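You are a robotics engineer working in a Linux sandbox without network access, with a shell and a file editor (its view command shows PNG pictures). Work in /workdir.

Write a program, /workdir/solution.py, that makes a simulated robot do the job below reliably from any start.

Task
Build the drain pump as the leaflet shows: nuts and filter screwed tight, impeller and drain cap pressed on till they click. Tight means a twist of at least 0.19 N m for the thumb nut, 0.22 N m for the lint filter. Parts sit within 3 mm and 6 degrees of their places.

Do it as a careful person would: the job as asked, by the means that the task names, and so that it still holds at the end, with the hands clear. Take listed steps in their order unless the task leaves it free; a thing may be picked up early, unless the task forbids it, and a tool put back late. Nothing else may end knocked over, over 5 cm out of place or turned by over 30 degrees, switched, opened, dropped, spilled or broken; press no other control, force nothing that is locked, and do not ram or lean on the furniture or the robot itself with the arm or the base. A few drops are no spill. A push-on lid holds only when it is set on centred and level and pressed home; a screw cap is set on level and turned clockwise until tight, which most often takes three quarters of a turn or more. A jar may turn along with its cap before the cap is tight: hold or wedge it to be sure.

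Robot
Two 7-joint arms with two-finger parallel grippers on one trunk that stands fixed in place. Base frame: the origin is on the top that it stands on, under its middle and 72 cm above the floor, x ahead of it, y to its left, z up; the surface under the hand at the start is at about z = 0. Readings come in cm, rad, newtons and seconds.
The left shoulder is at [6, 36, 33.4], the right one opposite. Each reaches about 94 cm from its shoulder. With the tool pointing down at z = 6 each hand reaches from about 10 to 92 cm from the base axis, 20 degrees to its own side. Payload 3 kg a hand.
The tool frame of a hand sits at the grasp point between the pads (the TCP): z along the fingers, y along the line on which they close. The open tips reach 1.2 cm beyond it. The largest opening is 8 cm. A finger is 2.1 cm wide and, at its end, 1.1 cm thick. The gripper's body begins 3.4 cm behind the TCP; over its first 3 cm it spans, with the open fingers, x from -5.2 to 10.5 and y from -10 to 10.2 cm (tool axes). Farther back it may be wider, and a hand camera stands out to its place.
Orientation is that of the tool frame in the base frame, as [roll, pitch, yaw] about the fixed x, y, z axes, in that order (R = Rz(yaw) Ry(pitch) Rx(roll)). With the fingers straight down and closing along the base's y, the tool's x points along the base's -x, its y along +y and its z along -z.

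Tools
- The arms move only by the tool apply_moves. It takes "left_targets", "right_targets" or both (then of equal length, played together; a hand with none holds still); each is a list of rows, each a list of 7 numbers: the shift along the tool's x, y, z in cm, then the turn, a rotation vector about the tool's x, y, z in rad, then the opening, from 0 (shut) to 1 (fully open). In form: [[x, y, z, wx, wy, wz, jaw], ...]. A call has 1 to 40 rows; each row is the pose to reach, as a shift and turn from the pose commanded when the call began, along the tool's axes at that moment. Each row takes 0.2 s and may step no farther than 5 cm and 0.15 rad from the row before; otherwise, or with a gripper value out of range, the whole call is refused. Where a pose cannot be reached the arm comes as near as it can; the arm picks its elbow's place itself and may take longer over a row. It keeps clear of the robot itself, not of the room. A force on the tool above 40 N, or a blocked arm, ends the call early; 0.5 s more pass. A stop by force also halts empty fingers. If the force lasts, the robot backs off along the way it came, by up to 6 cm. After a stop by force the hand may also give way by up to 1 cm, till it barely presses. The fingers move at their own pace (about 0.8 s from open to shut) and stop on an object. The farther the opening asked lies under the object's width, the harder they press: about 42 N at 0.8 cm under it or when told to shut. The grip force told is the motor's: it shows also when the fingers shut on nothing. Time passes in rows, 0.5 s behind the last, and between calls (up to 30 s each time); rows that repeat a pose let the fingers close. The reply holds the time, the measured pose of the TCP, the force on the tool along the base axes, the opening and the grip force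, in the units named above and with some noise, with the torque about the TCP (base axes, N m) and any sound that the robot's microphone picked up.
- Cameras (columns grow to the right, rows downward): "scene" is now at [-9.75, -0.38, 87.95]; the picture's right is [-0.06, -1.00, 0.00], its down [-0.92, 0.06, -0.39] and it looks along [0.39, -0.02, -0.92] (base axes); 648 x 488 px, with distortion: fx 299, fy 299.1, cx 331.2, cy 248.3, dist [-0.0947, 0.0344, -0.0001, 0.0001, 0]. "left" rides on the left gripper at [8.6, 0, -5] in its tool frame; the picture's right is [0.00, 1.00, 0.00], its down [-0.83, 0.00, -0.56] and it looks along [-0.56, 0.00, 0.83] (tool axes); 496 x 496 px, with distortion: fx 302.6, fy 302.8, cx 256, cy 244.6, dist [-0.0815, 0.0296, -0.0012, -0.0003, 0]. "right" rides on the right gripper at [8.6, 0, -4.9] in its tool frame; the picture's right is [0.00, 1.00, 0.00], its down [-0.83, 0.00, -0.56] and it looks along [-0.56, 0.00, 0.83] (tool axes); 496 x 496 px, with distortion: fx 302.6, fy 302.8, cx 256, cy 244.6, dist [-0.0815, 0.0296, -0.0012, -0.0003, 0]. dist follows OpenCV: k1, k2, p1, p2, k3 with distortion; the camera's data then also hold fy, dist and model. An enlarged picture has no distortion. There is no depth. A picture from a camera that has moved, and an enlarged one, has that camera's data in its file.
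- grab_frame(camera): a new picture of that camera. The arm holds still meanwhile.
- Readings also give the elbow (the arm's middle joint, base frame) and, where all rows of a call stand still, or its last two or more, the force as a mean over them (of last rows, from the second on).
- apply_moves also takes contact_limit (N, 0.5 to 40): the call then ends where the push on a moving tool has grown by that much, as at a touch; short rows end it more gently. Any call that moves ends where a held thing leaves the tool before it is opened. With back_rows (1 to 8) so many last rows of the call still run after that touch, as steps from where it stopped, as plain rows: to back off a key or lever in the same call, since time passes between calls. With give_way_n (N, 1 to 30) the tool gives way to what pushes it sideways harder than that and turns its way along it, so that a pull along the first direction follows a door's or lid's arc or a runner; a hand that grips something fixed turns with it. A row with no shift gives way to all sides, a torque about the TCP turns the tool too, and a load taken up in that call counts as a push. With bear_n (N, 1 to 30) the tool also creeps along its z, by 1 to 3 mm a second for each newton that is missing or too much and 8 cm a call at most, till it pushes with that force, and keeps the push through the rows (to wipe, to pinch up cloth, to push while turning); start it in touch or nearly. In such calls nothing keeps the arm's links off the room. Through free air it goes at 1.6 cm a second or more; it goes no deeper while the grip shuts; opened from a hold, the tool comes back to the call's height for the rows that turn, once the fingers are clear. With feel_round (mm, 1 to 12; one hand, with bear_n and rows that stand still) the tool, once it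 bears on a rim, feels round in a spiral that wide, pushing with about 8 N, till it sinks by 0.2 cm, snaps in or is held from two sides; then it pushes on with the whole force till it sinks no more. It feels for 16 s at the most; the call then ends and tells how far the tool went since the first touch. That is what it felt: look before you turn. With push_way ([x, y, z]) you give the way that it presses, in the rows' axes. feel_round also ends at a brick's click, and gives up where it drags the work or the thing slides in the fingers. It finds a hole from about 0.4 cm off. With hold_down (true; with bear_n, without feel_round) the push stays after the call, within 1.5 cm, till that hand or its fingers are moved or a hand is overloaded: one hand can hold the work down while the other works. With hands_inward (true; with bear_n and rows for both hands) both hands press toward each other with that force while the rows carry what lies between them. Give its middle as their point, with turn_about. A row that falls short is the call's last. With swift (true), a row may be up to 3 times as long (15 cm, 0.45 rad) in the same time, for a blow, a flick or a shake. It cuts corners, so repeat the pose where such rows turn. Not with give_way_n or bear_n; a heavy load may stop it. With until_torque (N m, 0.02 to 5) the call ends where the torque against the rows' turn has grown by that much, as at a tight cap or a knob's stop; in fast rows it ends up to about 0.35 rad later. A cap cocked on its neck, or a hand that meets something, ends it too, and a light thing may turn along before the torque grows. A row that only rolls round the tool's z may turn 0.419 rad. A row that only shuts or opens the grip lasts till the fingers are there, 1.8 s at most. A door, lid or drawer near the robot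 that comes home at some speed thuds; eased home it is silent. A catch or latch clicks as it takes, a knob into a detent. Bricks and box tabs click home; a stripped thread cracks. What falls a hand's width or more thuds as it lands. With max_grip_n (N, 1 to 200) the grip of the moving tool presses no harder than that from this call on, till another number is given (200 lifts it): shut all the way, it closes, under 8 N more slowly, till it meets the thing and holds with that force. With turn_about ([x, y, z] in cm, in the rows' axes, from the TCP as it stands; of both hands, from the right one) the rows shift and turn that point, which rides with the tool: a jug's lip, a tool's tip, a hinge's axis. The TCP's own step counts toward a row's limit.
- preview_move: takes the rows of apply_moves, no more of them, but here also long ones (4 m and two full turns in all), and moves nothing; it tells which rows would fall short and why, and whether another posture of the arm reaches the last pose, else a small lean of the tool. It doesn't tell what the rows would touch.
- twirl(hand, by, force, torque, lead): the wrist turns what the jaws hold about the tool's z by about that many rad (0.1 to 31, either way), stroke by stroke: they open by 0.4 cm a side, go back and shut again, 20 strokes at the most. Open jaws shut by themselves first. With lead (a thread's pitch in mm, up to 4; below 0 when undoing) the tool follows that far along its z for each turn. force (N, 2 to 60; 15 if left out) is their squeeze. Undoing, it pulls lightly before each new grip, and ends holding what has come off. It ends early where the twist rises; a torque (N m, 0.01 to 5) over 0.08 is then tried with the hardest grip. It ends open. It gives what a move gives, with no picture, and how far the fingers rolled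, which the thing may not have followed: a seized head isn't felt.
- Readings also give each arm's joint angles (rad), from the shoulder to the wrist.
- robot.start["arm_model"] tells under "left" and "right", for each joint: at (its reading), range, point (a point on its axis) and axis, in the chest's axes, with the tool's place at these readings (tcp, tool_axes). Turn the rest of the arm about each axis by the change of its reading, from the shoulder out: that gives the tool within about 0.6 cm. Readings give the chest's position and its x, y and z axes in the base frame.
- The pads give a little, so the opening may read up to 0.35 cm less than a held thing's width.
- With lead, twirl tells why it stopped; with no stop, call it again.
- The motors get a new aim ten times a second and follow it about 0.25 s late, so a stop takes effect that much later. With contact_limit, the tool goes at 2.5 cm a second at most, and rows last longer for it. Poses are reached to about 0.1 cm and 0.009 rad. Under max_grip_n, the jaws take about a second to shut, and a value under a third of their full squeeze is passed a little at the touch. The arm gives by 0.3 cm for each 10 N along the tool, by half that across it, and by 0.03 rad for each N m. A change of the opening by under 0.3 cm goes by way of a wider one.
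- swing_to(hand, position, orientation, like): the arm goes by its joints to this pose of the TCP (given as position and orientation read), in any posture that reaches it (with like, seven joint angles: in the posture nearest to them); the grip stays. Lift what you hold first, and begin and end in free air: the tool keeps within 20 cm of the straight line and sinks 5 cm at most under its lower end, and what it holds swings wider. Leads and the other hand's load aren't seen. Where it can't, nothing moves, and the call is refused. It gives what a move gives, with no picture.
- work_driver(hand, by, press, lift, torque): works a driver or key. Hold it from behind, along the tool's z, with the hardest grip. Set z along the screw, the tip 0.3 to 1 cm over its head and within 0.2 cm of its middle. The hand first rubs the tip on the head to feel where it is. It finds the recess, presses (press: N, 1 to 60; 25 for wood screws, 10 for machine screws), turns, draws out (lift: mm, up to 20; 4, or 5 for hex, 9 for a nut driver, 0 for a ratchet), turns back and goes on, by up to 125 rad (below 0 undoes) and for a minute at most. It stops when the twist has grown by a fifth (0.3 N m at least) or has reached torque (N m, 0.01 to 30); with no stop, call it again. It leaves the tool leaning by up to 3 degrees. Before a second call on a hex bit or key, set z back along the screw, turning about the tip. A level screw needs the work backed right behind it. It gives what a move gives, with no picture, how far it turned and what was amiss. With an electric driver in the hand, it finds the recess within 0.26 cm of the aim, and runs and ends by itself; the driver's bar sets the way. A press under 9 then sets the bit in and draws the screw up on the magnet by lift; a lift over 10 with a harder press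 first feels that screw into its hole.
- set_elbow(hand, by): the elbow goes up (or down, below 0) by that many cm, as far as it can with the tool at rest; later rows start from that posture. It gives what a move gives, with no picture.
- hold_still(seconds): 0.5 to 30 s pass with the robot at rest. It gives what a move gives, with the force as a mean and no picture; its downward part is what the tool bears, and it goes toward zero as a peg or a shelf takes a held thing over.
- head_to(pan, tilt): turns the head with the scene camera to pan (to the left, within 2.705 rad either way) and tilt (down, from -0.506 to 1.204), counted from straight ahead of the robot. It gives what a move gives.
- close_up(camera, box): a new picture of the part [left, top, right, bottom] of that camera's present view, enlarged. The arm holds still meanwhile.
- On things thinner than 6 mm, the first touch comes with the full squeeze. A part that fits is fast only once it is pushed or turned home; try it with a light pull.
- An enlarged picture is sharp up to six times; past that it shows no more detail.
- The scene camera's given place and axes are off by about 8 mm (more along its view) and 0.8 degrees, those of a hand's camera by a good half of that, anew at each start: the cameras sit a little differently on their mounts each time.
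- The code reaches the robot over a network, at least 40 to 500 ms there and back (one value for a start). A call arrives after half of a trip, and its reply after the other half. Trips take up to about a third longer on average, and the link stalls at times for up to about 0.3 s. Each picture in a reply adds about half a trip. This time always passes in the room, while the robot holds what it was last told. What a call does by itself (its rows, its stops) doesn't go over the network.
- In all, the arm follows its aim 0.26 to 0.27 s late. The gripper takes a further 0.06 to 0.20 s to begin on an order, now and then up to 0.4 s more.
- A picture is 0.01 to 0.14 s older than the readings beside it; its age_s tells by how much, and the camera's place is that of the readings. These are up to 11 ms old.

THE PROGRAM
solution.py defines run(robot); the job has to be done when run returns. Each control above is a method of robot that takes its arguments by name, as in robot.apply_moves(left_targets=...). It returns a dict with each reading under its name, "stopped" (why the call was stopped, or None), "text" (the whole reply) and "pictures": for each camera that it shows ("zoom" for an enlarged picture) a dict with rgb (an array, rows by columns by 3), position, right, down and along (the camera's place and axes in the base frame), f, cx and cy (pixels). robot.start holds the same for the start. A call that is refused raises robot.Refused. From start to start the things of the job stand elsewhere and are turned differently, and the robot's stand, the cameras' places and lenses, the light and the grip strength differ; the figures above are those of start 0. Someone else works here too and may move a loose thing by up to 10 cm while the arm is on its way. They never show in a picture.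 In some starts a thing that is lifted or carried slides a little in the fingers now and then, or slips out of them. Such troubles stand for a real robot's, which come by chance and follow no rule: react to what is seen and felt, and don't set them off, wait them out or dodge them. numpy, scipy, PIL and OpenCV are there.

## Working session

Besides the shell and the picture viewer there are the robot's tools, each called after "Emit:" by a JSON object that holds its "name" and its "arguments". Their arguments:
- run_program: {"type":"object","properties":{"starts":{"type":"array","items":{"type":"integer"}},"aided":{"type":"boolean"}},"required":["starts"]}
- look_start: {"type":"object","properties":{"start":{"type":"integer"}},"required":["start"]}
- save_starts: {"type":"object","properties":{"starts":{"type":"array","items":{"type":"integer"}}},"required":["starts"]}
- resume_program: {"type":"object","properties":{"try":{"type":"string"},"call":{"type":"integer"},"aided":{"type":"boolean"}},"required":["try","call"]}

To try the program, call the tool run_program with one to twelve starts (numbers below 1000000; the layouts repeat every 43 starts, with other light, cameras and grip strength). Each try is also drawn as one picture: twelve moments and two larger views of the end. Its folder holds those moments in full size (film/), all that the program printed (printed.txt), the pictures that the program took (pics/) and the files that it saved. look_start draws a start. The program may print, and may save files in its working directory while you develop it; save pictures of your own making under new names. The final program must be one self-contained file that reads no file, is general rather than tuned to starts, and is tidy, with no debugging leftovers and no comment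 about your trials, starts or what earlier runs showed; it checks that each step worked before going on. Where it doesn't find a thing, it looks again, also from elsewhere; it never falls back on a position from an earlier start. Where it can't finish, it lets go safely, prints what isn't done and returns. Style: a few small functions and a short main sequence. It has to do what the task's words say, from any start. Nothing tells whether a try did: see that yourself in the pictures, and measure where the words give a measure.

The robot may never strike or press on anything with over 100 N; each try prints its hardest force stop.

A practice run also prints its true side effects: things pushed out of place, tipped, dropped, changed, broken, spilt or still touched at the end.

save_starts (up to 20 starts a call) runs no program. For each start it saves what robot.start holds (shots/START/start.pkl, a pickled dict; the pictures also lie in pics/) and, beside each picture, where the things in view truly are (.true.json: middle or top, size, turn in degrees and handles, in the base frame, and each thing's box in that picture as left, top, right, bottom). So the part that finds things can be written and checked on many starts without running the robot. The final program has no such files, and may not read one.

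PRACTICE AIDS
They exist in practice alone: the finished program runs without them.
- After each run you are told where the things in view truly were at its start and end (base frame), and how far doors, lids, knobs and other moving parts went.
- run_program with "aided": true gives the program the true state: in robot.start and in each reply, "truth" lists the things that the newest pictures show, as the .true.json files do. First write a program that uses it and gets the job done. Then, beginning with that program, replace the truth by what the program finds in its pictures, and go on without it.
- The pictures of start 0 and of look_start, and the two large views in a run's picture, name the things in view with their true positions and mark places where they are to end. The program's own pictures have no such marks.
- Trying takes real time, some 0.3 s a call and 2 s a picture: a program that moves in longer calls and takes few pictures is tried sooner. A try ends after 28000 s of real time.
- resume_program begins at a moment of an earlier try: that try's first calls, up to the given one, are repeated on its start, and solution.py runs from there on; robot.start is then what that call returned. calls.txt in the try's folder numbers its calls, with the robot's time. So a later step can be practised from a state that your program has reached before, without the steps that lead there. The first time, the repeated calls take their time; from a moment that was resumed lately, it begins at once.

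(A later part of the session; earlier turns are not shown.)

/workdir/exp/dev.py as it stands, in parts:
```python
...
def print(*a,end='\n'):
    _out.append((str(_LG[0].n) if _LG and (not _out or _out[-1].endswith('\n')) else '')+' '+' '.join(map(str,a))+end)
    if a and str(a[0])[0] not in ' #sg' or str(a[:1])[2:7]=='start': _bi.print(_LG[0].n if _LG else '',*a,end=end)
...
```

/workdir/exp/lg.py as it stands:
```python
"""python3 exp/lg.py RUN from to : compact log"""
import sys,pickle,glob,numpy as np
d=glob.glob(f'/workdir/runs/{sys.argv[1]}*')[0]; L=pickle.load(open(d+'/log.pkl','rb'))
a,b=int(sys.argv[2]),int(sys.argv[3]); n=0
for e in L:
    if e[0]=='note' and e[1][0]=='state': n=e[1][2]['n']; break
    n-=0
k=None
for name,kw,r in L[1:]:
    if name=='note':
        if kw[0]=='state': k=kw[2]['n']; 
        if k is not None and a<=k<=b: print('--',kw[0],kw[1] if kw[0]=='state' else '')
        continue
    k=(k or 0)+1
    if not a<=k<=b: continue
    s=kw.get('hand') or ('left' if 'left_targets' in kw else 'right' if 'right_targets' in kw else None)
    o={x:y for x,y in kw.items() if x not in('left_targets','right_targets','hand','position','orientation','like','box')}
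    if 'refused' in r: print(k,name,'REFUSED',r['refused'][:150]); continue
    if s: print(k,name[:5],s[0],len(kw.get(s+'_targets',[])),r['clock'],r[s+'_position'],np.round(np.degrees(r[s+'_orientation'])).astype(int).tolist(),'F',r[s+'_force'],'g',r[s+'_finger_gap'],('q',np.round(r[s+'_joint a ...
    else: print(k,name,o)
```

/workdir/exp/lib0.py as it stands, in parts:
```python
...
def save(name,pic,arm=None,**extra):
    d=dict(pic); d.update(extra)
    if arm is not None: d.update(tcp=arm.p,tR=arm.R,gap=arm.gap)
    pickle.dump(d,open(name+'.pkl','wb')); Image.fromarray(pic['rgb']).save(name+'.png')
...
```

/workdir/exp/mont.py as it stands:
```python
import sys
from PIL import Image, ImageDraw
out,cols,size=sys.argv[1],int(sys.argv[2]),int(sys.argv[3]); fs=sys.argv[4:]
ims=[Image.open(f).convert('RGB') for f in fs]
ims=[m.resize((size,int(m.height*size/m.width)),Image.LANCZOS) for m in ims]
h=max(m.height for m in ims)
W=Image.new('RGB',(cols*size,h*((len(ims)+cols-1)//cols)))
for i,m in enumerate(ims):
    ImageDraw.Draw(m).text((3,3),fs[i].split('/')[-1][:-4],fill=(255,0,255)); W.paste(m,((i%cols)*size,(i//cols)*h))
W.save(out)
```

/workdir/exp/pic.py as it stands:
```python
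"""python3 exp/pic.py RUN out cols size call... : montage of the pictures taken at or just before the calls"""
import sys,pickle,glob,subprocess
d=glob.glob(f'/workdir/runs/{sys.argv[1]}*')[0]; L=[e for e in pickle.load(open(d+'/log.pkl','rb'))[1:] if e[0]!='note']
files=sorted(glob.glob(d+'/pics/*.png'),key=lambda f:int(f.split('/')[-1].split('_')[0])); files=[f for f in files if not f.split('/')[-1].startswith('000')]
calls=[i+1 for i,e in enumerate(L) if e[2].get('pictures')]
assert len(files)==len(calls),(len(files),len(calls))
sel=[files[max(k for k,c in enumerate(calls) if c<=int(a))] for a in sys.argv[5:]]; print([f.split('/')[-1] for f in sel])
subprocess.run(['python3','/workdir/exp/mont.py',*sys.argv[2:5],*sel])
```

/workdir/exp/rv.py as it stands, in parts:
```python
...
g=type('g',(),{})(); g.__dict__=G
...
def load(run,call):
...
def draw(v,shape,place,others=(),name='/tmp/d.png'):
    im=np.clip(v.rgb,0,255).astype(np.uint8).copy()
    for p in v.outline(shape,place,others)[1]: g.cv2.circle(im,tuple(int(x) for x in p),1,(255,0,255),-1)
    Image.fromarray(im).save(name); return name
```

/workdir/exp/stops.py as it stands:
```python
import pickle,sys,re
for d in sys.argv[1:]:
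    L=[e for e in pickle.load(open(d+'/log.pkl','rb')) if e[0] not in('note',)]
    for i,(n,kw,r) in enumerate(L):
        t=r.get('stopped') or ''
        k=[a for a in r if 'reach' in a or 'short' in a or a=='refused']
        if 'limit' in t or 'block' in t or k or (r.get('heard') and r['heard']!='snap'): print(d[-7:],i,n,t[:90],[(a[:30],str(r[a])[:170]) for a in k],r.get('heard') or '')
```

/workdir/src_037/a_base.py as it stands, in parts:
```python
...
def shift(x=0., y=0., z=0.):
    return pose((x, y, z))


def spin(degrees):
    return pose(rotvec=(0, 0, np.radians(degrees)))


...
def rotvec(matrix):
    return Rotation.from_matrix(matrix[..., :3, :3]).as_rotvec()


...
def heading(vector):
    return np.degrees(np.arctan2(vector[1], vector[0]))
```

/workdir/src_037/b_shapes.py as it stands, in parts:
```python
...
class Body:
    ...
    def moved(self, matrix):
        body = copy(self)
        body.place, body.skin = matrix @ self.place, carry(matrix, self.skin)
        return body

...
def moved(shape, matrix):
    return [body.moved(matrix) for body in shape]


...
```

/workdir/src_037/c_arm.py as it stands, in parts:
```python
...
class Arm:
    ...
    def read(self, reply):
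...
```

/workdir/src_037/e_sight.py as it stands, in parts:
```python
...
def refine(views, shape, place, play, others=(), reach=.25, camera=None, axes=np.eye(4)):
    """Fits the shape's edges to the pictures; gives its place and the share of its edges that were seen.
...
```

Emit:
{"name": "run_program", "arguments": {"starts": [71,182,184,20,21,22,23,24]}}

```text
start 71: the program ran to its end; ended at 2019 s after 737 calls; force stops 1, the hardest at 40 N; side effects: none; picture: runs/037_start71/film.png
truly, at the start (base frame, cm): magnet rotor middle [17.9, 20.8, 3.5], turned -14.0 degrees; brass bearing middle [47.5, 38.3, 0.8], turned -43.0 degrees; shaft seal middle [25.7, -0.5, 1.5], turned -32.0 degrees; red housing seal middle [33.5, 33.5, 2.0], turned -90.0 degrees; pump housing middle [17.4, -11.4, 4.6], turned 112.0 degrees; green filter seal middle [40.9, 37.0, 2.0], turned -90.0 degrees; thumb nut middle [37.0, -17.8, 2.2], turned -179.0 degrees; thumb nut middle [42.3, -14.3, 2.2], turned 94.0 degrees; impeller middle [20.3, 0.5, 2.0], turned -24.0 degrees; lint filter middle [16.7, 14.4, 3.6], turned 73.0 degrees; drain cap middle [28.7, -23.4, 1.0], turned -49.0 degrees; pump leaflet middle [58.7, 8.6, 13.3], turned -95.0 degrees
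truly, at the end (base frame, cm): red housing seal middle [30.2, 11.7, 7.4], turned -148.0 degrees; pump housing middle [30.4, 11.7, 11.6], turned -89.0 degrees; green filter seal middle [30.2, 11.7, 15.3], turned -18.0 degrees; thumb nut middle [30.3, 7.1, 16.3], turned 167.0 degrees; thumb nut middle [30.2, 16.3, 16.3], turned 70.0 degrees; lint filter middle [30.1, 11.7, 15.5], turned 101.0 degrees; drain cap middle [26.9, 8.4, 11.9], turned 87.0 degrees
309 Trying again: the left nut slipped out of the fingers
323 Trying again: the left nut is not on the pump
382 Trying again: the left nut slipped out of the fingers
732 The pump is built.
737 calls 737 clock 2019.5 real 3290 cpu 560

start 182: the program ran to its end; ended at 3218 s after 1094 calls; force stops 0; side effects: none; picture: runs/037_start182/film.png
truly, at the start (base frame, cm): magnet rotor middle [43.2, 16.5, 3.5], turned -95.0 degrees; brass bearing middle [44.2, -2.9, 1.8], turned -81.0 degrees; shaft seal middle [34.9, -3.6, 1.5], turned -171.0 degrees; red housing seal middle [33.5, 3.5, 2.0], turned -90.0 degrees; pump housing middle [38.0, -36.8, 5.1], turned 86.0 degrees; green filter seal middle [40.9, 7.0, 2.0], turned -90.0 degrees; thumb nut middle [19.1, -28.8, 1.2], turned 130.0 degrees; impeller middle [17.8, -2.6, 1.0], turned -180.0 degrees; drain cap middle [40.3, -50.4, 1.0], turned 51.0 degrees; pump leaflet middle [59.3, -24.5, 13.3], turned -88.0 degrees; pump motor middle [31.7, -18.0, 8.7], turned -90.0 degrees; blue work board middle [32.5, -18.0, 1.0], turned -90.0 degrees
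truly, at the end (base frame, cm): magnet rotor middle [29.7, -18.2, 6.7], turned -118.0 degrees; brass bearing middle [29.7, -18.2, 7.4], turned -95.0 degrees; red housing seal middle [29.7, -18.2, 7.4], turned 151.0 degrees; pump housing middle [42.3, 23.7, 4.1], turned -109.0 degrees; green filter seal middle [40.9, 7.0, 2.0], turned -90.0 degrees; thumb nut middle [19.1, -28.8, 1.2], turned 130.0 degrees; impeller middle [29.7, -18.2, 10.1], turned -61.0 degrees; lint filter middle [16.2, -43.4, 3.6], turned 111.0 degrees; drain cap middle [40.3, -50.4, 1.0], turned 51.0 degrees
truly, parts that move: door lever turns from 0 (shut) to 40 (open) degrees: -0 at the start, -0 to -0 on the way, -0 at the end
95 Trying again: the rotor sits too high
161 Trying again: the rotor is not where it was just seen
344 FAILED the rotor is nowhere to be seen
358 Trying again: the bearing slipped out of the fingers
545 Trying again: the red seal is not where it was just seen
611 Trying again: the red seal does not go in
628 Trying again: the red seal is not where it was just seen
765 Trying again: the housing does not go in
796 Trying again: the housing has slid between the fingers
867 Trying again: the housing does not go in
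946 Trying again: the housing does not go in
1004 Trying again: the housing has slid between the fingers
1079 Trying again: the housing does not go in
1094 ions)
           ~~~~~~~~~^^^^^^^^^^^^^^^^^^^^^^^^^^^^^^^^^^^^^^^^^^
  File "solution.py", line 349, in play
    return self.read(self.robot.apply_moves(**{self.side + "_targets": [[*row, self.opening / 8] for row in rows]}, **options))
                     ~~~~~~~~~~~~~~~~~~~~~~^^^^^^^^^^^^^^^^^^^^^^^^^^^^^^^^^^^^^^^^^^^^^^^^^^^^^^^^^^^^^^^^^^^^^^^^^^^^^^^^^^^
  File "solution.py", line 1672, in call
    if s.clock>LIMIT: raise TimeoutError
                      ^^^^^^^^^^^^^^^^^^
TimeoutError

1094 calls 1094 clock 3218.2 real 4854 cpu 1560

start 184: the program ran to its end; ended at 1783 s after 665 calls; force stops 0; side effects: none; picture: runs/037_start184/film.png
truly, at the start (base frame, cm): magnet rotor middle [18.2, 8.9, 3.5], turned -33.0 degrees; brass bearing middle [18.4, 32.4, 1.4], turned 87.0 degrees; shaft seal middle [54.5, 35.3, 0.5], turned -102.0 degrees; red housing seal middle [33.5, 33.5, 2.0], turned -90.0 degrees; pump housing middle [37.8, -5.5, 5.1], turned 139.0 degrees; green filter seal middle [40.9, 37.0, 2.0], turned -90.0 degrees; thumb nut middle [25.5, -6.5, 2.2], turned 46.0 degrees; thumb nut middle [18.8, 14.8, 1.2], turned -5.0 degrees; impeller middle [27.9, 41.1, 2.0], turned 63.0 degrees; lint filter middle [39.7, -17.7, 4.6], turned 78.0 degrees; drain cap middle [15.8, -11.1, 1.0], turned 3.0 degrees; pump leaflet middle [60.4, 6.3, 13.3], turned -93.0 degrees; pump motor middle [31.7, 12.0, 8.7], turned -90.0 degrees; blue work board middle [32.5, 12.0, 1.0], turned -90.0 degrees
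truly, at the end (base frame, cm): shaft seal middle [30.3, 11.9, 8.7], turned -68.0 degrees; red housing seal middle [30.3, 11.8, 7.4], turned -139.0 degrees; pump housing middle [30.5, 11.8, 11.6], turned -91.0 degrees; green filter seal middle [30.2, 11.8, 15.3], turned -129.0 degrees; thumb nut middle [30.3, 7.3, 16.3], turned 68.0 degrees; thumb nut middle [30.3, 16.5, 16.3], turned -113.0 degrees; lint filter middle [30.2, 11.8, 15.5], turned 108.0 degrees; drain cap middle [26.9, 8.6, 11.9], turned 157.0 degrees
386 Trying again: the left nut is not where it was just seen
659 The pump is built.
665 calls 665 clock 1782.5 real 2701 cpu 347

start 20: the program ran to its end; ended at 1876 s after 716 calls; force stops 0; side effects: none; picture: runs/037_start20/film.png
truly, at the start (base frame, cm): magnet rotor middle [16.0, 3.8, 1.0], turned -91.0 degrees; brass bearing middle [39.1, 46.1, 0.8], turned -28.0 degrees; shaft seal middle [28.0, -5.6, 1.5], turned 42.0 degrees; red housing seal middle [33.5, 33.5, 2.0], turned -90.0 degrees; pump housing middle [38.2, -4.0, 5.1], turned -90.0 degrees; green filter seal middle [40.9, 37.0, 2.0], turned -90.0 degrees; thumb nut middle [27.0, -15.3, 2.2], turned 31.0 degrees; thumb nut middle [16.1, 21.9, 1.2], turned 104.0 degrees; impeller middle [21.1, 9.2, 2.0], turned 103.0 degrees; lint filter middle [42.1, -17.4, 4.6], turned 31.0 degrees; drain cap middle [18.9, 14.3, 1.0], turned -122.0 degrees; pump leaflet middle [58.9, 4.3, 13.3], turned -89.0 degrees; pump motor middle [31.7, 12.0, 8.7], turned -90.0 degrees; blue work board middle [32.5, 12.0, 1.0], turned -90.0 degrees
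truly, at the end (base frame, cm): brass bearing middle [30.3, 12.0, 7.4], turned 178.0 degrees; red housing seal middle [30.3, 12.0, 7.4], turned -139.0 degrees; pump housing middle [30.5, 12.0, 11.6], turned -90.0 degrees; green filter seal middle [30.3, 12.0, 15.3], turned -23.0 degrees; thumb nut middle [30.3, 7.4, 16.3], turned 50.0 degrees; thumb nut middle [30.4, 16.6, 16.3], turned 39.0 degrees; lint filter middle [30.3, 12.0, 15.5], turned 55.0 degrees; drain cap middle [27.0, 8.7, 11.9], turned -106.0 degrees
115 Trying again: the rotor is not where it was just seen
576 Trying again: the filter is not where it was just seen
710 The pump is built.
716 calls 716 clock 1875.5 real 2508 cpu 448

start 21: the program ran to its end; ended at 1507 s after 621 calls; force stops 1, the hardest at 40 N; side effects: none; picture: runs/037_start21/film.png
truly, at the start (base frame, cm): magnet rotor middle [15.0, 6.9, 3.5], turned -103.0 degrees; brass bearing middle [18.4, 27.2, 0.8], turned 135.0 degrees; shaft seal middle [19.4, -15.6, 1.1], turned -161.0 degrees; red housing seal middle [33.5, 23.5, 2.0], turned -90.0 degrees; pump housing middle [23.2, -23.8, 5.1], turned -176.0 degrees; green filter seal middle [40.9, 27.0, 2.0], turned -90.0 degrees; thumb nut middle [41.6, -23.4, 2.2], turned 40.0 degrees; thumb nut middle [15.3, -9.8, 1.2], turned -75.0 degrees; impeller middle [41.0, 9.6, 2.0], turned 3.0 degrees; lint filter middle [15.3, -1.9, 3.6], turned -114.0 degrees; drain cap middle [31.7, -30.6, 1.0], turned -171.0 degrees; pump leaflet middle [59.1, 1.4, 13.3], turned -95.0 degrees; pump motor middle [31.7, 2.0, 8.7], turned -90.0 degrees; blue work board middle [32.5, 2.0, 1.0], turned -90.0 degrees
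truly, at the end (base frame, cm): red housing seal middle [30.3, 2.0, 7.4], turned -43.0 degrees; pump housing middle [30.5, 2.0, 11.6], turned -91.0 degrees; green filter seal middle [30.3, 2.0, 15.3], turned -149.0 degrees; thumb nut middle [30.3, -2.6, 16.3], turned 47.0 degrees; thumb nut middle [30.3, 6.6, 16.3], turned -105.0 degrees; lint filter middle [30.3, 2.0, 15.5], turned -103.0 degrees; drain cap middle [27.0, -1.2, 11.9], turned 79.0 degrees
truly, parts that move: door lever turns from 0 (shut) to 40 (open) degrees: -0 at the start, -0 to -0 on the way, -0 at the end
155 Trying again: the shaft seal slipped out of the fingers
616 The pump is built.
621 calls 621 clock 1506.8 real 2072 cpu 258

start 22: the program ran to its end; ended at 1866 s after 676 calls; force stops 0; side effects: none; picture: runs/037_start22/film.png
truly, at the start (base frame, cm): magnet rotor middle [37.3, 37.0, 1.0], turned 178.0 degrees; brass bearing middle [22.0, 29.5, 1.8], turned 26.0 degrees; shaft seal middle [48.6, 29.0, 0.5], turned 44.0 degrees; red housing seal middle [33.5, 23.5, 2.0], turned -90.0 degrees; pump housing middle [38.2, -14.0, 5.1], turned -90.0 degrees; green filter seal middle [40.9, 27.0, 2.0], turned -90.0 degrees; thumb nut middle [29.9, -31.7, 1.2], turned 175.0 degrees; thumb nut middle [18.0, -29.9, 1.2], turned -168.0 degrees; impeller middle [14.5, 4.4, 1.0], turned 83.0 degrees; lint filter middle [27.7, -25.7, 4.6], turned -170.0 degrees; drain cap middle [20.4, -4.7, 2.0], turned 40.0 degrees; pump leaflet middle [58.7, 3.3, 13.3], turned -85.0 degrees; pump motor middle [31.7, 2.0, 8.7], turned -90.0 degrees
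truly, at the end (base frame, cm): shaft seal middle [29.9, 2.4, 8.7], turned 149.0 degrees; red housing seal middle [29.9, 2.3, 7.4], turned -33.0 degrees; pump housing middle [30.1, 2.3, 11.7], turned -92.0 degrees; green filter seal middle [29.8, 2.4, 15.3], turned -150.0 degrees; thumb nut middle [29.8, -2.3, 16.3], turned -76.0 degrees; thumb nut middle [30.0, 6.9, 16.3], turned 108.0 degrees; lint filter middle [29.8, 2.3, 15.5], turned -142.0 degrees; drain cap middle [26.4, -0.9, 11.9], turned -14.0 degrees
truly, parts that move: door lever turns from 0 (shut) to 40 (open) degrees: -0 at the start, -0 to -0 on the way, -0 at the end
671 The pump is built.
676 calls 676 clock 1866.3 real 2808 cpu 345

start 23: the program ran to its end; ended at 1412 s after 559 calls; force stops 0; side effects: none; picture: runs/037_start23/film.png
truly, at the start (base frame, cm): magnet rotor middle [33.1, 16.0, 4.5], turned 134.0 degrees; brass bearing middle [17.8, 5.8, 0.8], turned -87.0 degrees; shaft seal middle [20.2, 27.2, 1.5], turned -106.0 degrees; red housing seal middle [33.5, 23.5, 2.0], turned -90.0 degrees; pump housing middle [38.3, -14.0, 5.1], turned -90.0 degrees; green filter seal middle [40.9, 27.0, 2.0], turned -90.0 degrees; thumb nut middle [36.0, -27.5, 2.2], turned 78.0 degrees; thumb nut middle [21.1, 16.4, 2.2], turned -162.0 degrees; impeller middle [18.8, -6.2, 1.6], turned -159.0 degrees; lint filter middle [43.0, 3.2, 4.6], turned 103.0 degrees; drain cap middle [15.0, 1.9, 1.0], turned -88.0 degrees; pump leaflet middle [60.5, 9.6, 13.3], turned -91.0 degrees
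truly, at the end (base frame, cm): red housing seal middle [30.3, 2.0, 7.4], turned -138.0 degrees; pump housing middle [30.5, 2.0, 11.6], turned -90.0 degrees; green filter seal middle [30.2, 2.0, 15.3], turned -150.0 degrees; thumb nut middle [30.3, -2.6, 16.3], turned 128.0 degrees; thumb nut middle [30.4, 6.6, 16.3], turned 102.0 degrees; lint filter middle [30.3, 2.0, 15.5], turned 73.0 degrees; drain cap middle [27.0, -1.3, 11.9], turned 110.0 degrees
truly, parts that move: door lever turns from 0 (shut) to 40 (open) degrees: -0 at the start, -0 to -0 on the way, -0 at the end
554 The pump is built.
559 calls 559 clock 1412.1 real 2342 cpu 432

start 24: the program ran to its end; ended at 1387 s after 536 calls; force stops 0; side effects: none; picture: runs/037_start24/film.png
truly, at the start (base frame, cm): magnet rotor middle [21.5, 15.5, 4.5], turned -33.0 degrees; brass bearing middle [22.6, -17.9, 1.8], turned 96.0 degrees; shaft seal middle [14.5, 15.7, 0.5], turned 165.0 degrees; red housing seal middle [33.5, 23.5, 2.0], turned -90.0 degrees; pump housing middle [39.2, -31.6, 4.5], turned 176.0 degrees; green filter seal middle [40.9, 27.0, 2.0], turned -90.0 degrees; thumb nut middle [17.3, 4.2, 1.2], turned 98.0 degrees; thumb nut middle [16.1, 11.0, 1.2], turned 82.0 degrees; impeller middle [49.6, 28.1, 1.0], turned 128.0 degrees; lint filter middle [28.5, -31.0, 3.6], turned 176.0 degrees; drain cap middle [17.6, -13.8, 1.0], turned 50.0 degrees; pump leaflet middle [59.2, -1.7, 13.3], turned -94.0 degrees
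truly, at the end (base frame, cm): red housing seal middle [30.4, 1.8, 7.4], turned -37.0 degrees; pump housing middle [30.6, 1.8, 11.6], turned -92.0 degrees; green filter seal middle [30.5, 1.9, 15.3], turned -150.0 degrees; thumb nut middle [30.3, -2.7, 16.3], turned 79.0 degrees; thumb nut middle [30.6, 6.4, 16.3], turned -9.0 degrees; impeller middle [30.4, 1.9, 10.1], turned -147.0 degrees; lint filter middle [30.4, 1.9, 15.5], turned 158.0 degrees; drain cap middle [27.0, -1.3, 11.9], turned -103.0 degrees
truly, parts that move: door lever turns from 0 (shut) to 40 (open) degrees: -0 at the start, -0 to -0 on the way, -0 at the end
220 Trying again: the red seal slipped out of the fingers
531 The pump is built.
536 calls 536 clock 1387.3 real 1914 cpu 239
```

```bash
cd /workdir; awk '$1>=14 && $1<=175' runs/037_start182/out.txt | cut -c1-150; python3 exp/stops.py runs/037_* | cut -c1-160 | head -30
```

```text
16    survey 0.69
30    calib left 0.55 [ 30.4 -18.    1. ] -0.16
47    calib right 0.68 [ 30.52 -18.01   1.  ] 0.13
47    noted bearing 0.61 [44.27 -2.7   1.8 ] 0
47    noted shaft seal 0.68 [34.9  -3.46  1.45] 0
47    noted impeller 0.77 [17.69 -2.5   0.95] 0
47    noted red seal 0.91 [33.55  3.7   2.  ] 0
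47    noted housing 0.69 [ 38.29 -36.89   5.06] 0
47    noted left nut 0.59 [ 19.02 -28.87   1.2 ] 0
47    noted green seal 0.81 [41.    7.27  2.  ] 0
47    noted drain cap 0.70 [ 40.41 -50.51   1.  ] 0
47    noted rotor 0.76 [43.27 16.86  3.49] 0
47 # 47 rotor t 84.9
57    far 0.56 [43.12 16.48  3.49] 0
60    far 0.57 [43.12 16.48  3.49] 0
64    near 0.54 0.44 [43.11 16.48  3.49] 0 left final -140
70    gap 0.67 0.74 False
71 # 71 rotor held t 167.3
75    held? 0.57 0.77
75    held 0.77 [ 0.03 -0.11 -0.32] [0.06 0.36 0.  ]
76    motor 0.47 [-0.11 -0.03  0.  ] -0.12  
78    held 0.72 [ 0.02  0.   -0.03] [-0.18  0.07 -0.  ]
79    motor 0.43 [-0.11 -0.03  0.  ] -0.11  
82    down 1.64 [-0.11 -0.07  3.84] t0.3
82 # 82 rotor in t 186.6
86    motor 0.50 [-0.12 -0.08  0.  ] -0.21  sits 0.71 [-0.02  0.2   2.61] t0.2
92    motor 0.38 [0.03 0.03 0.01] -0.05     refind 0.64 [ 30.42 -17.88   1.  ] 0.39
95 sits 0.63 [ 0.01 -0.27  2.55] t0.6
95    RESULT rotor True 0.35
95 Trying again: the rotor sits too high
99    refind 0.65 [ 30.39 -17.92   1.  ] 0.33
111    far 0.00 [ 30.57 -17.96   7.  ] 2
114    far 0.29 [ 27.83 -20.56   3.86] 70
119    candidate 0.39 [ 34.6  -38.16   4.49] 0
119    candidate 0.23 [ 34.66 -37.17   4.49] 0
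119    candidate 0.48 [ 34.45 -38.76   4.49] 180
123    far 0.52 [ 36.03 -38.65   3.68] 134
125    far 0.68 [ 36.62 -38.3    2.79] 116
128    far 0.68 [ 38.21 -36.79   5.06] 0
132    near 0.64 0.60 [ 38.2  -36.78   5.06] 0 right cross 120
135    gap 5.75 5.8 False
142    set up [43.97 23.99  4.22] 0 0.05
161    near 0.18 0.04 [ 36.64 -38.31   2.78] 114 left cross 179
161 Trying again: the rotor is not where it was just seen
166    refind 0.66 [ 30.42 -17.92   1.  ] 0.37
170    far 0.27 [ 39.31 -40.76   4.49] 172
173    far 0.15 [ 40.51 -38.49   2.8 ] 108
tart182 357 apply_moves  [] thud
start21 154 apply_moves stopped in row 1 (left hand): the force on the tool passed its limit at 40 N (the readings [] 
start22 130 swing_to  [('refused', 'it found no way there; nothing moved')] 
start71 162 apply_moves stopped in row 3 (right hand): the force on the tool passed its limit at 40 N (the reading [] 
start71 309 swing_to stopped (right hand): the held thing left the tool; the commanded pose is now the measured [] thud
```

```bash
cd /workdir && awk '$1>=500' runs/037_start182/out.txt | grep -v '   motor\|# ' | cut -c1-140 | head -120
```

```text
504    down 0.90 [-0.09 -0.15  9.01] t0.1
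505    felt 0.72 [-0.1   0.3   8.83] t1.8 
524    press 6 12.25 [0.4, 0.7, 5.7] snap 
535    RESULT impeller True 0.25
538    far 0.58 [33.35  3.5   2.  ] 0
541    far 0.57 [33.34  3.49  2.  ] 0
545    near 0.46 0.30 [33.32  3.47  2.  ] 0 left final 20
545 Trying again: the red seal is not where it was just seen
551    refind 0.64 [ 30.36 -17.84   1.02] -0.41
554    far 0.59 [33.36  3.47  2.  ] 0
557    far 0.56 [33.36  3.44  2.  ] 0
561    near 0.45 0.45 [33.35  3.44  2.  ] 0 left final 17
564    gap 5.54 5.8 False
569    held? 0.36 0.92
569    held 0.92 [ 0.1  -0.08 -0.41] [-3.08 -0.75  0.  ]
572    held 0.90 [-0.02 -0.01 -0.01] [-3.01 -0.84  0.  ]
575    down 3.09 [-0.01 -0.14  9.29] t0.2
576    down 3.06 [ 0.03 -0.19  9.26] t0.4
581    held 0.93 [ 0.03  0.   -0.03] [-3.13 -0.7   0.  ]
584    held 0.90 [ 0.01 -0.01 -0.01] [-3.1  -0.75 -0.  ]
592    down 3.11 [ 0.02 -0.14  9.31] t0.3
593    down 3.11 [ 0.03 -0.15  9.31] t0.3
598    held 0.93 [0.03 0.02 0.01] [-3.15 -0.72  0.  ]
601    held 0.92 [ 0.01 -0.01  0.01] [-3.09 -0.81  0.  ]
609    down 3.10 [-0.02 -0.19  9.3 ] t0.2
610    down 3.08 [-0.   -0.22  9.28] t0.5
611 Trying again: the red seal does not go in
616    set up [23.97 -0.05  1.73] 0 -0.09
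622    refind 0.65 [ 30.35 -17.83   1.02] -0.36
625    far 0.64 [23.8  -0.18  1.2 ] 0
628    near 0.35 0.03 [23.81 -0.18  1.2 ] 0 left final 10
628 Trying again: the red seal is not where it was just seen
634    refind 0.65 [ 30.36 -17.85   1.02] -0.35
637    far 0.40 [27.68 -0.88  2.13] 25
640    far 0.31 [27.66 -0.42  2.06] 15
646    candidate 0.94 [27.97 -0.86  1.2 ] 0
652    far 0.64 [27.86 -0.99  1.2 ] 0
656    near 0.52 0.44 [27.75 -1.04  1.2 ] 0 left final 20
660    gap 5.63 5.8 False
665    held 0.94 [ 0.22  0.08 -0.31] [-0.17 -0.18 -0.  ]
668    held 0.91 [ 0.01 -0.01 -0.02] [-0.13 -0.27 -0.  ]
672    down 2.79 [-0.   -0.05  8.99] t0.1
682    RESULT red seal True 0.03
685    far 0.49 [43.71 24.33  4.06] 0
688    far 0.33 [43.73 24.32  4.06] 180
693    candidate 0.62 [43.82 24.75  4.06] 0
698    far 0.46 [43.67 24.32  4.06] 0
701    far 0.42 [43.63 24.38  4.07] 0
704    near 0.36 0.55 [43.64 24.37  4.08] 0 left final -96
708    gap 5.75 5.8 False
714    held? 0.44 0.62
714    held 0.62 [ 0.04 -0.09 -0.28] [-0.05  0.09 -0.07]
717    held 0.61 [-0.01 -0.01  0.01] [-0.14  0.03  0.05]
725    down 0.28 [-0.04  0.02  6.88] t0.2
726    felt 0.27 [-0.12 -0.01  6.87] t0.4 
727    down 0.27 [-0.11  0.02  6.87] t0.2
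728    felt 0.32 [-0.1  -0.17  6.92] t0.7 
733    held 0.62 [ 0.08 -0.   -0.01] [0.13 0.43 0.18]
736    held 0.63 [ 0.02  0.02 -0.  ] [ 0.02  0.07 -0.02]
744    down 0.24 [-0.1   0.    6.84] t0.2
745    felt 0.25 [-0.14  0.07  6.85] t0.4 
746    down 0.25 [-0.18  0.09  6.85] t0.3
747    felt 0.25 [-0.07  0.04  6.85] t0.3 it sank and bears again, or is held from two sides
752    held 0.62 [-0.05 -0.02 -0.  ] [ 0.19 -0.23 -0.29]
755    held 0.61 [ 0.02  0.   -0.03] [-0.13  0.03  0.07]
761    down 0.26 [-0.08 -0.13  6.86] t0.3
762    felt 0.27 [-0.16  0.04  6.87] t0.5 it sank and bears again, or is held from two sides
763    down 0.26 [-0.16  0.02  6.86] t0.1
764    felt 0.25 [-0.27 -0.05  6.85] t0.3 
765 Trying again: the housing does not go in
770    set up [42.09 24.01  4.32] 0 0.16
776    refind 0.65 [ 30.19 -17.88   1.03] -1.41
779    far 0.47 [42.06 24.11  4.07] 0
782    far 0.40 [42.08 24.11  4.08] 0
785    near 0.37 0.61 [42.09 24.1   4.08] 0 left final 121
788    gap 5.76 5.8 False
793    held? 0.31 0.62
793    held 0.62 [-0.04 -0.1  -0.25] [-0.07  0.08  0.28]
796    held? 0.25 0.26
796    held 0.25 [-0.06 -0.03  0.06] [ 0.46 -1.91  1.15]
796 Trying again: the housing has slid between the fingers
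801    set up [41.97 24.01  4.49] 1 0.31
807    refind 0.65 [ 30.2  -17.88   1.03] -1.43
810    far 0.47 [41.93 24.11  4.07] 0
813    far 0.41 [41.94 24.12  4.08] 0
816    near 0.38 0.56 [41.95 24.12  4.08] 0 left final 145
819    gap 5.73 5.8 False
824    held? 0.26 0.61
824    held 0.61 [-0.03 -0.13 -0.28] [-0.04  0.12 -0.04]
827    held 0.63 [-0.02  0.02  0.02] [-0.04  0.05  0.04]
832    down 0.68 [-0.06 -0.15  7.28] t0.2
833    felt 0.24 [-0.13  0.11  6.84] t0.9 it sank and bears again, or is held from two sides
834    down 0.25 [-0.12  0.03  6.85] t0.3
835    felt 0.28 [-0.04  0.01  6.88] t0.3 it sank and bears again, or is held from two sides
840    held 0.60 [0.01 0.   0.02] [ 0.06 -0.05  0.05]
843    held 0.62 [-0.03 -0.01 -0.01] [-0.13  0.08 -0.05]
851    down 0.58 [ 0.02 -0.13  7.18] t0.5
852    felt 0.25 [-0.15  0.03  6.85] t0.4 it sank and bears again, or is held from two sides
853    down 0.23 [-0.1   0.02  6.83] t0.3
854    felt 0.25 [-0.35 -0.21  6.85] t0.5 
859    held 0.60 [-0.02  0.01 -0.  ] [-0.06  0.33 -0.07]
862    held 0.62 [-0.    0.   -0.02] [0.   0.05 0.01]
865    down 2.25 [-0.05 -0.05  8.85] t0.4
866    felt 1.66 [-0.37 -0.29  8.26] t1.2 it sank and bears again, or is held from two sides
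867 Trying again: the housing does not go in
872    set up [44.05 24.    4.58] 0 0.42
878    refind 0.65 [ 29.85 -18.     1.03] -4.04
881    far 0.49 [44.12 23.2   4.06] 0
884    far 0.43 [44.14 23.21  4.07] 0
887    near 0.37 0.55 [44.16 23.19  4.07] 0 left final 107
890    gap 5.78 5.8 False
895    held 0.61 [ 0.08 -0.02 -0.25] [-0.08  0.09  0.17]
898    held 0.63 [-0.05 -0.09  0.06] [-0.06  0.08 -0.02]
906    down 0.63 [ 0.03 -0.14  7.23] t0.2
907    felt 0.22 [-0.03  0.07  6.82] t0.6 it sank and bears again, or is held from two sides
908    down 0.22 [-0.04  0.01  6.82] t0.2
909    felt 0.21 [0.05 0.07 6.81] t0.2 it sank and bears again, or is held from two sides
914    held 0.61 [-0.06 -0.01 -0.06] [ 0.1  -0.16  0.03]
917    held 0.62 [-0.04  0.06 -0.01] [-0.05  0.06 -0.04]
925    down 0.24 [-0.   -0.18  6.84] t0.1
```

```bash
cd /workdir && export OMP_NUM_THREADS=1 && python3 exp/lg.py 037_start182 16 47 | grep -B1 close_up | cut -c1-110; python3 exp/pic.py 037_start182 /tmp/m.png 3 480 22 26 30 75 86 92; cat > /tmp/a.py <<'E'
exec(open('/workdir/exp/rv.py').read())
cell,view=load('037_start182',60)
for c in cell.cameras.values(): print(c.name,c.error[:3,3],np.degrees(g.rotvec(c.error)))
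print([i+1 for i,e in enumerate(view.log[:60]) if e[2].get('pictures')])
E
python3 /tmp/a.py
```

```text
16 close_up {'camera': 'scene'}
17 close_up {'camera': 'scene'}
--
23 apply l 2 40.2 [30.55, -17.6, 27.99] [-180, 0, 90] F [-0.6, -1.1, -0.1] g 7.99   
24 close_up {'camera': 'left'}
--
26 apply l 2 44.6 [39.05, -17.68, 26.14] [-180, -25, 180] F [-0.3, -0.5, 0.2] g 7.99   
27 close_up {'camera': 'left'}
--
29 apply l 2 53.0 [30.64, -17.69, 27.98] [180, 0, -75] F [-0.2, -0.5, 0.3] g 7.99   
30 close_up {'camera': 'left'}
--
40 apply r 2 76.8 [33.39, -19.77, 27.7] [-180, -10, 150] F [-0.1, -0.4, 0.2] g 8.02   
41 close_up {'camera': 'right'}
--
43 apply r 2 80.5 [38.91, -17.97, 26.08] [-180, -25, 180] F [-1.0, 1.0, 0.4] g 8.02   
44 close_up {'camera': 'right'}
--
46 apply r 2 84.9 [30.36, -14.6, 27.71] [-180, -10, -90] F [-0.6, -0.9, 0.0] g 8.02   
47 close_up {'camera': 'right'}
['021_zoom.png', '030_zoom.png', '038_zoom.png', '095_zoom.png', '107_zoom.png', '114_zoom.png']
left [ 0.24 -0.13 -0.24] [ 0.48 -0.03  0.04]
right [-0.03  0.29  0.27] [0.13 0.23 0.29]
[13, 14, 15, 16, 17, 24, 27, 30, 41, 44, 47, 57, 60]
```

View /tmp/m.png

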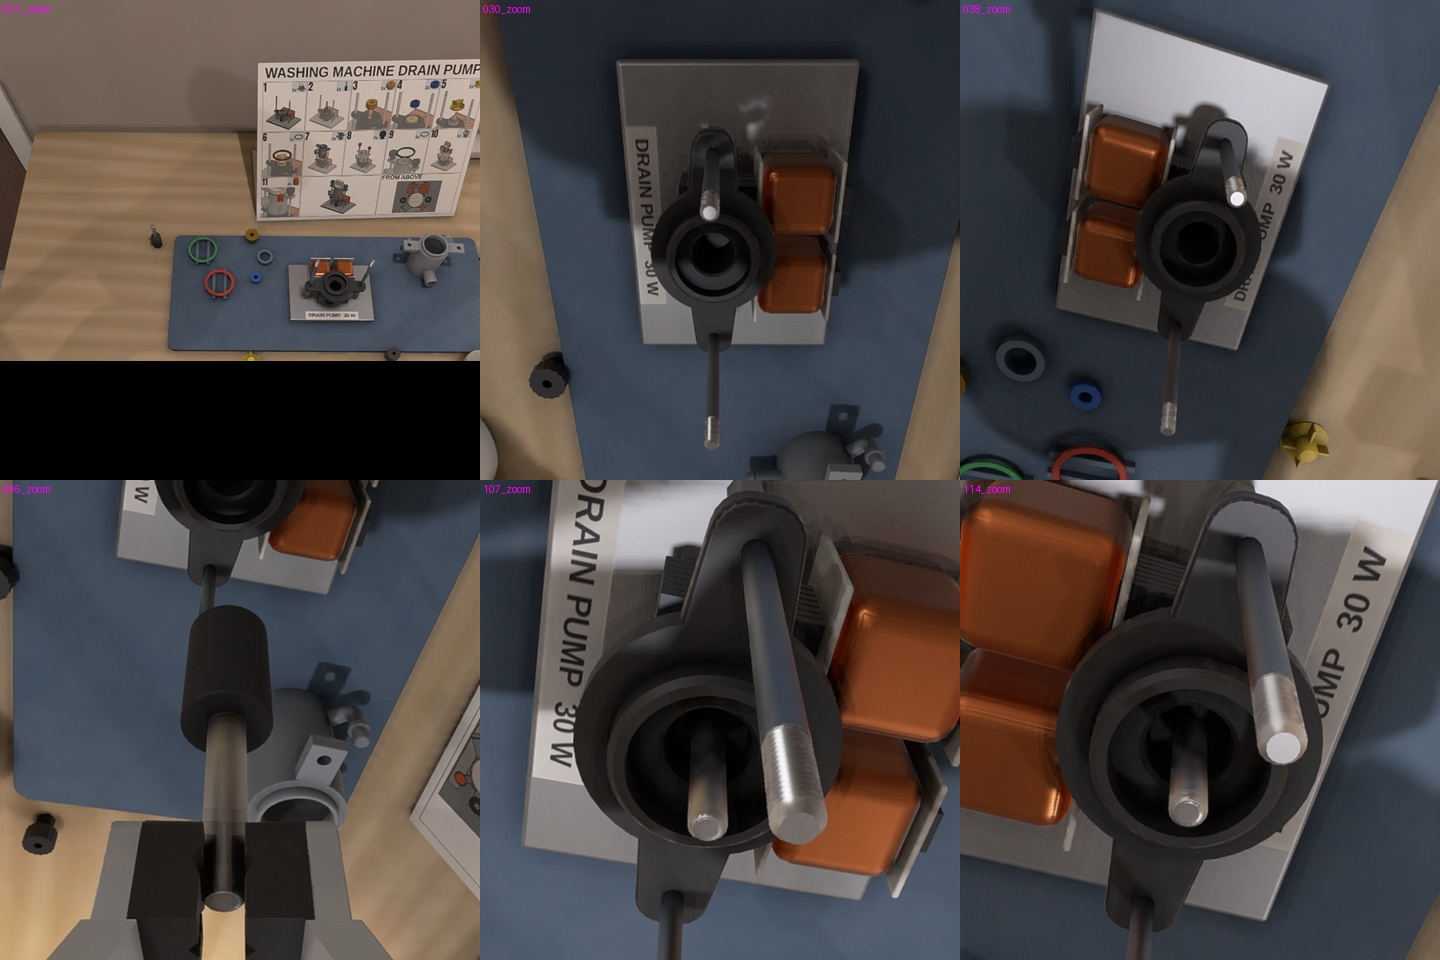

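```bash
cd /workdir && export OMP_NUM_THREADS=1 && cat > /tmp/a.py <<'E'
exec(open('/workdir/exp/rv.py').read())
cell,view=load('037_start182',60)
vs=[view(c) for c in (24,27,30)]; cam=vs[0].camera; e0=cam.error.copy(); M=g.shift(30.4,-18,1)@g.spin(-.16)
def show(t,m,s): print(t,'%.3f'%s,m[:3,3],'%.2f'%g.heading(m[:3,0]),cam.error[:3,3],np.degrees(g.rotvec(cam.error)),[round(g.refine([v],g.MOTOR,m,[0]*6,g.moved(g.COILS,m),.3)[1],2) for v in vs])
for dz in (-.6,-.3,0,.3,.6,.9):
    cam.error=e0@g.shift(z=dz); m,s=g.refine(vs,g.MOTOR,M,[.3,.3,0,0,0,.02],g.moved(g.COILS,M),.3,cam); show(dz,m,s)
    m,s=g.refine(vs,g.MOTOR,m,[.3,.3,0,0,0,.02],g.moved(g.COILS,m),.3,cam); show('   again',m,s)
cam.error=e0
ims=[np.array(Image.open(draw(v,g.MOTOR,M,g.moved(g.COILS,M)))) for v in vs]; Image.fromarray(np.hstack(ims)).save('/tmp/m.png')
E
python3 /tmp/a.py
```

```text
-0.6 0.552 [ 30.4 -18.    1. ] -0.24 [ 0.26 -0.12 -0.26] [ 0.49 -0.09  0.13] [np.float64(0.52), np.float64(0.54), np.float64(0.58)]
   again 0.552 [ 30.4 -18.    1. ] -0.40 [ 0.29 -0.14 -0.23] [ 0.47 -0.17  0.24] [np.float64(0.52), np.float64(0.56), np.float64(0.57)]
-0.3 0.555 [ 30.4 -18.    1. ] -0.28 [ 0.27 -0.12 -0.25] [ 0.5  -0.1   0.16] [np.float64(0.52), np.float64(0.54), np.float64(0.58)]
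   again 0.552 [ 30.4 -18.    1. ] -0.41 [ 0.29 -0.14 -0.22] [ 0.46 -0.18  0.25] [np.float64(0.51), np.float64(0.56), np.float64(0.57)]
0 0.553 [ 30.4 -18.    1. ] -0.31 [ 0.27 -0.14 -0.23] [ 0.47 -0.12  0.16] [np.float64(0.51), np.float64(0.55), np.float64(0.57)]
   again 0.548 [ 30.4 -18.    1. ] -0.46 [ 0.3  -0.15 -0.21] [ 0.45 -0.21  0.28] [np.float64(0.52), np.float64(0.57), np.float64(0.56)]
0.3 0.620 [ 30.4 -18.    1. ] -0.25 [ 0.28 -0.3  -0.05] [ 0.2  -0.15  0.18] [np.float64(0.65), np.float64(0.63), np.float64(0.58)]
   again 0.623 [ 30.4 -18.    1. ] -0.44 [ 0.31 -0.3  -0.05] [ 0.19 -0.25  0.32] [np.float64(0.65), np.float64(0.63), np.float64(0.58)]
0.6 0.622 [ 30.4 -18.    1. ] -0.24 [ 0.28 -0.3  -0.05] [ 0.2  -0.15  0.18] [np.float64(0.65), np.float64(0.63), np.float64(0.57)]
   again 0.624 [ 30.4 -18.    1. ] -0.42 [ 0.31 -0.3  -0.05] [ 0.19 -0.24  0.31] [np.float64(0.65), np.float64(0.63), np.float64(0.58)]
0.9 0.625 [ 30.4 -18.    1. ] -0.29 [ 0.29 -0.3  -0.05] [ 0.21 -0.17  0.21] [np.float64(0.65), np.float64(0.63), np.float64(0.57)]
   again 0.622 [ 30.4 -18.    1. ] -0.49 [ 0.32 -0.3  -0.05] [ 0.19 -0.28  0.36] [np.float64(0.65), np.float64(0.63), np.float64(0.58)]
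```

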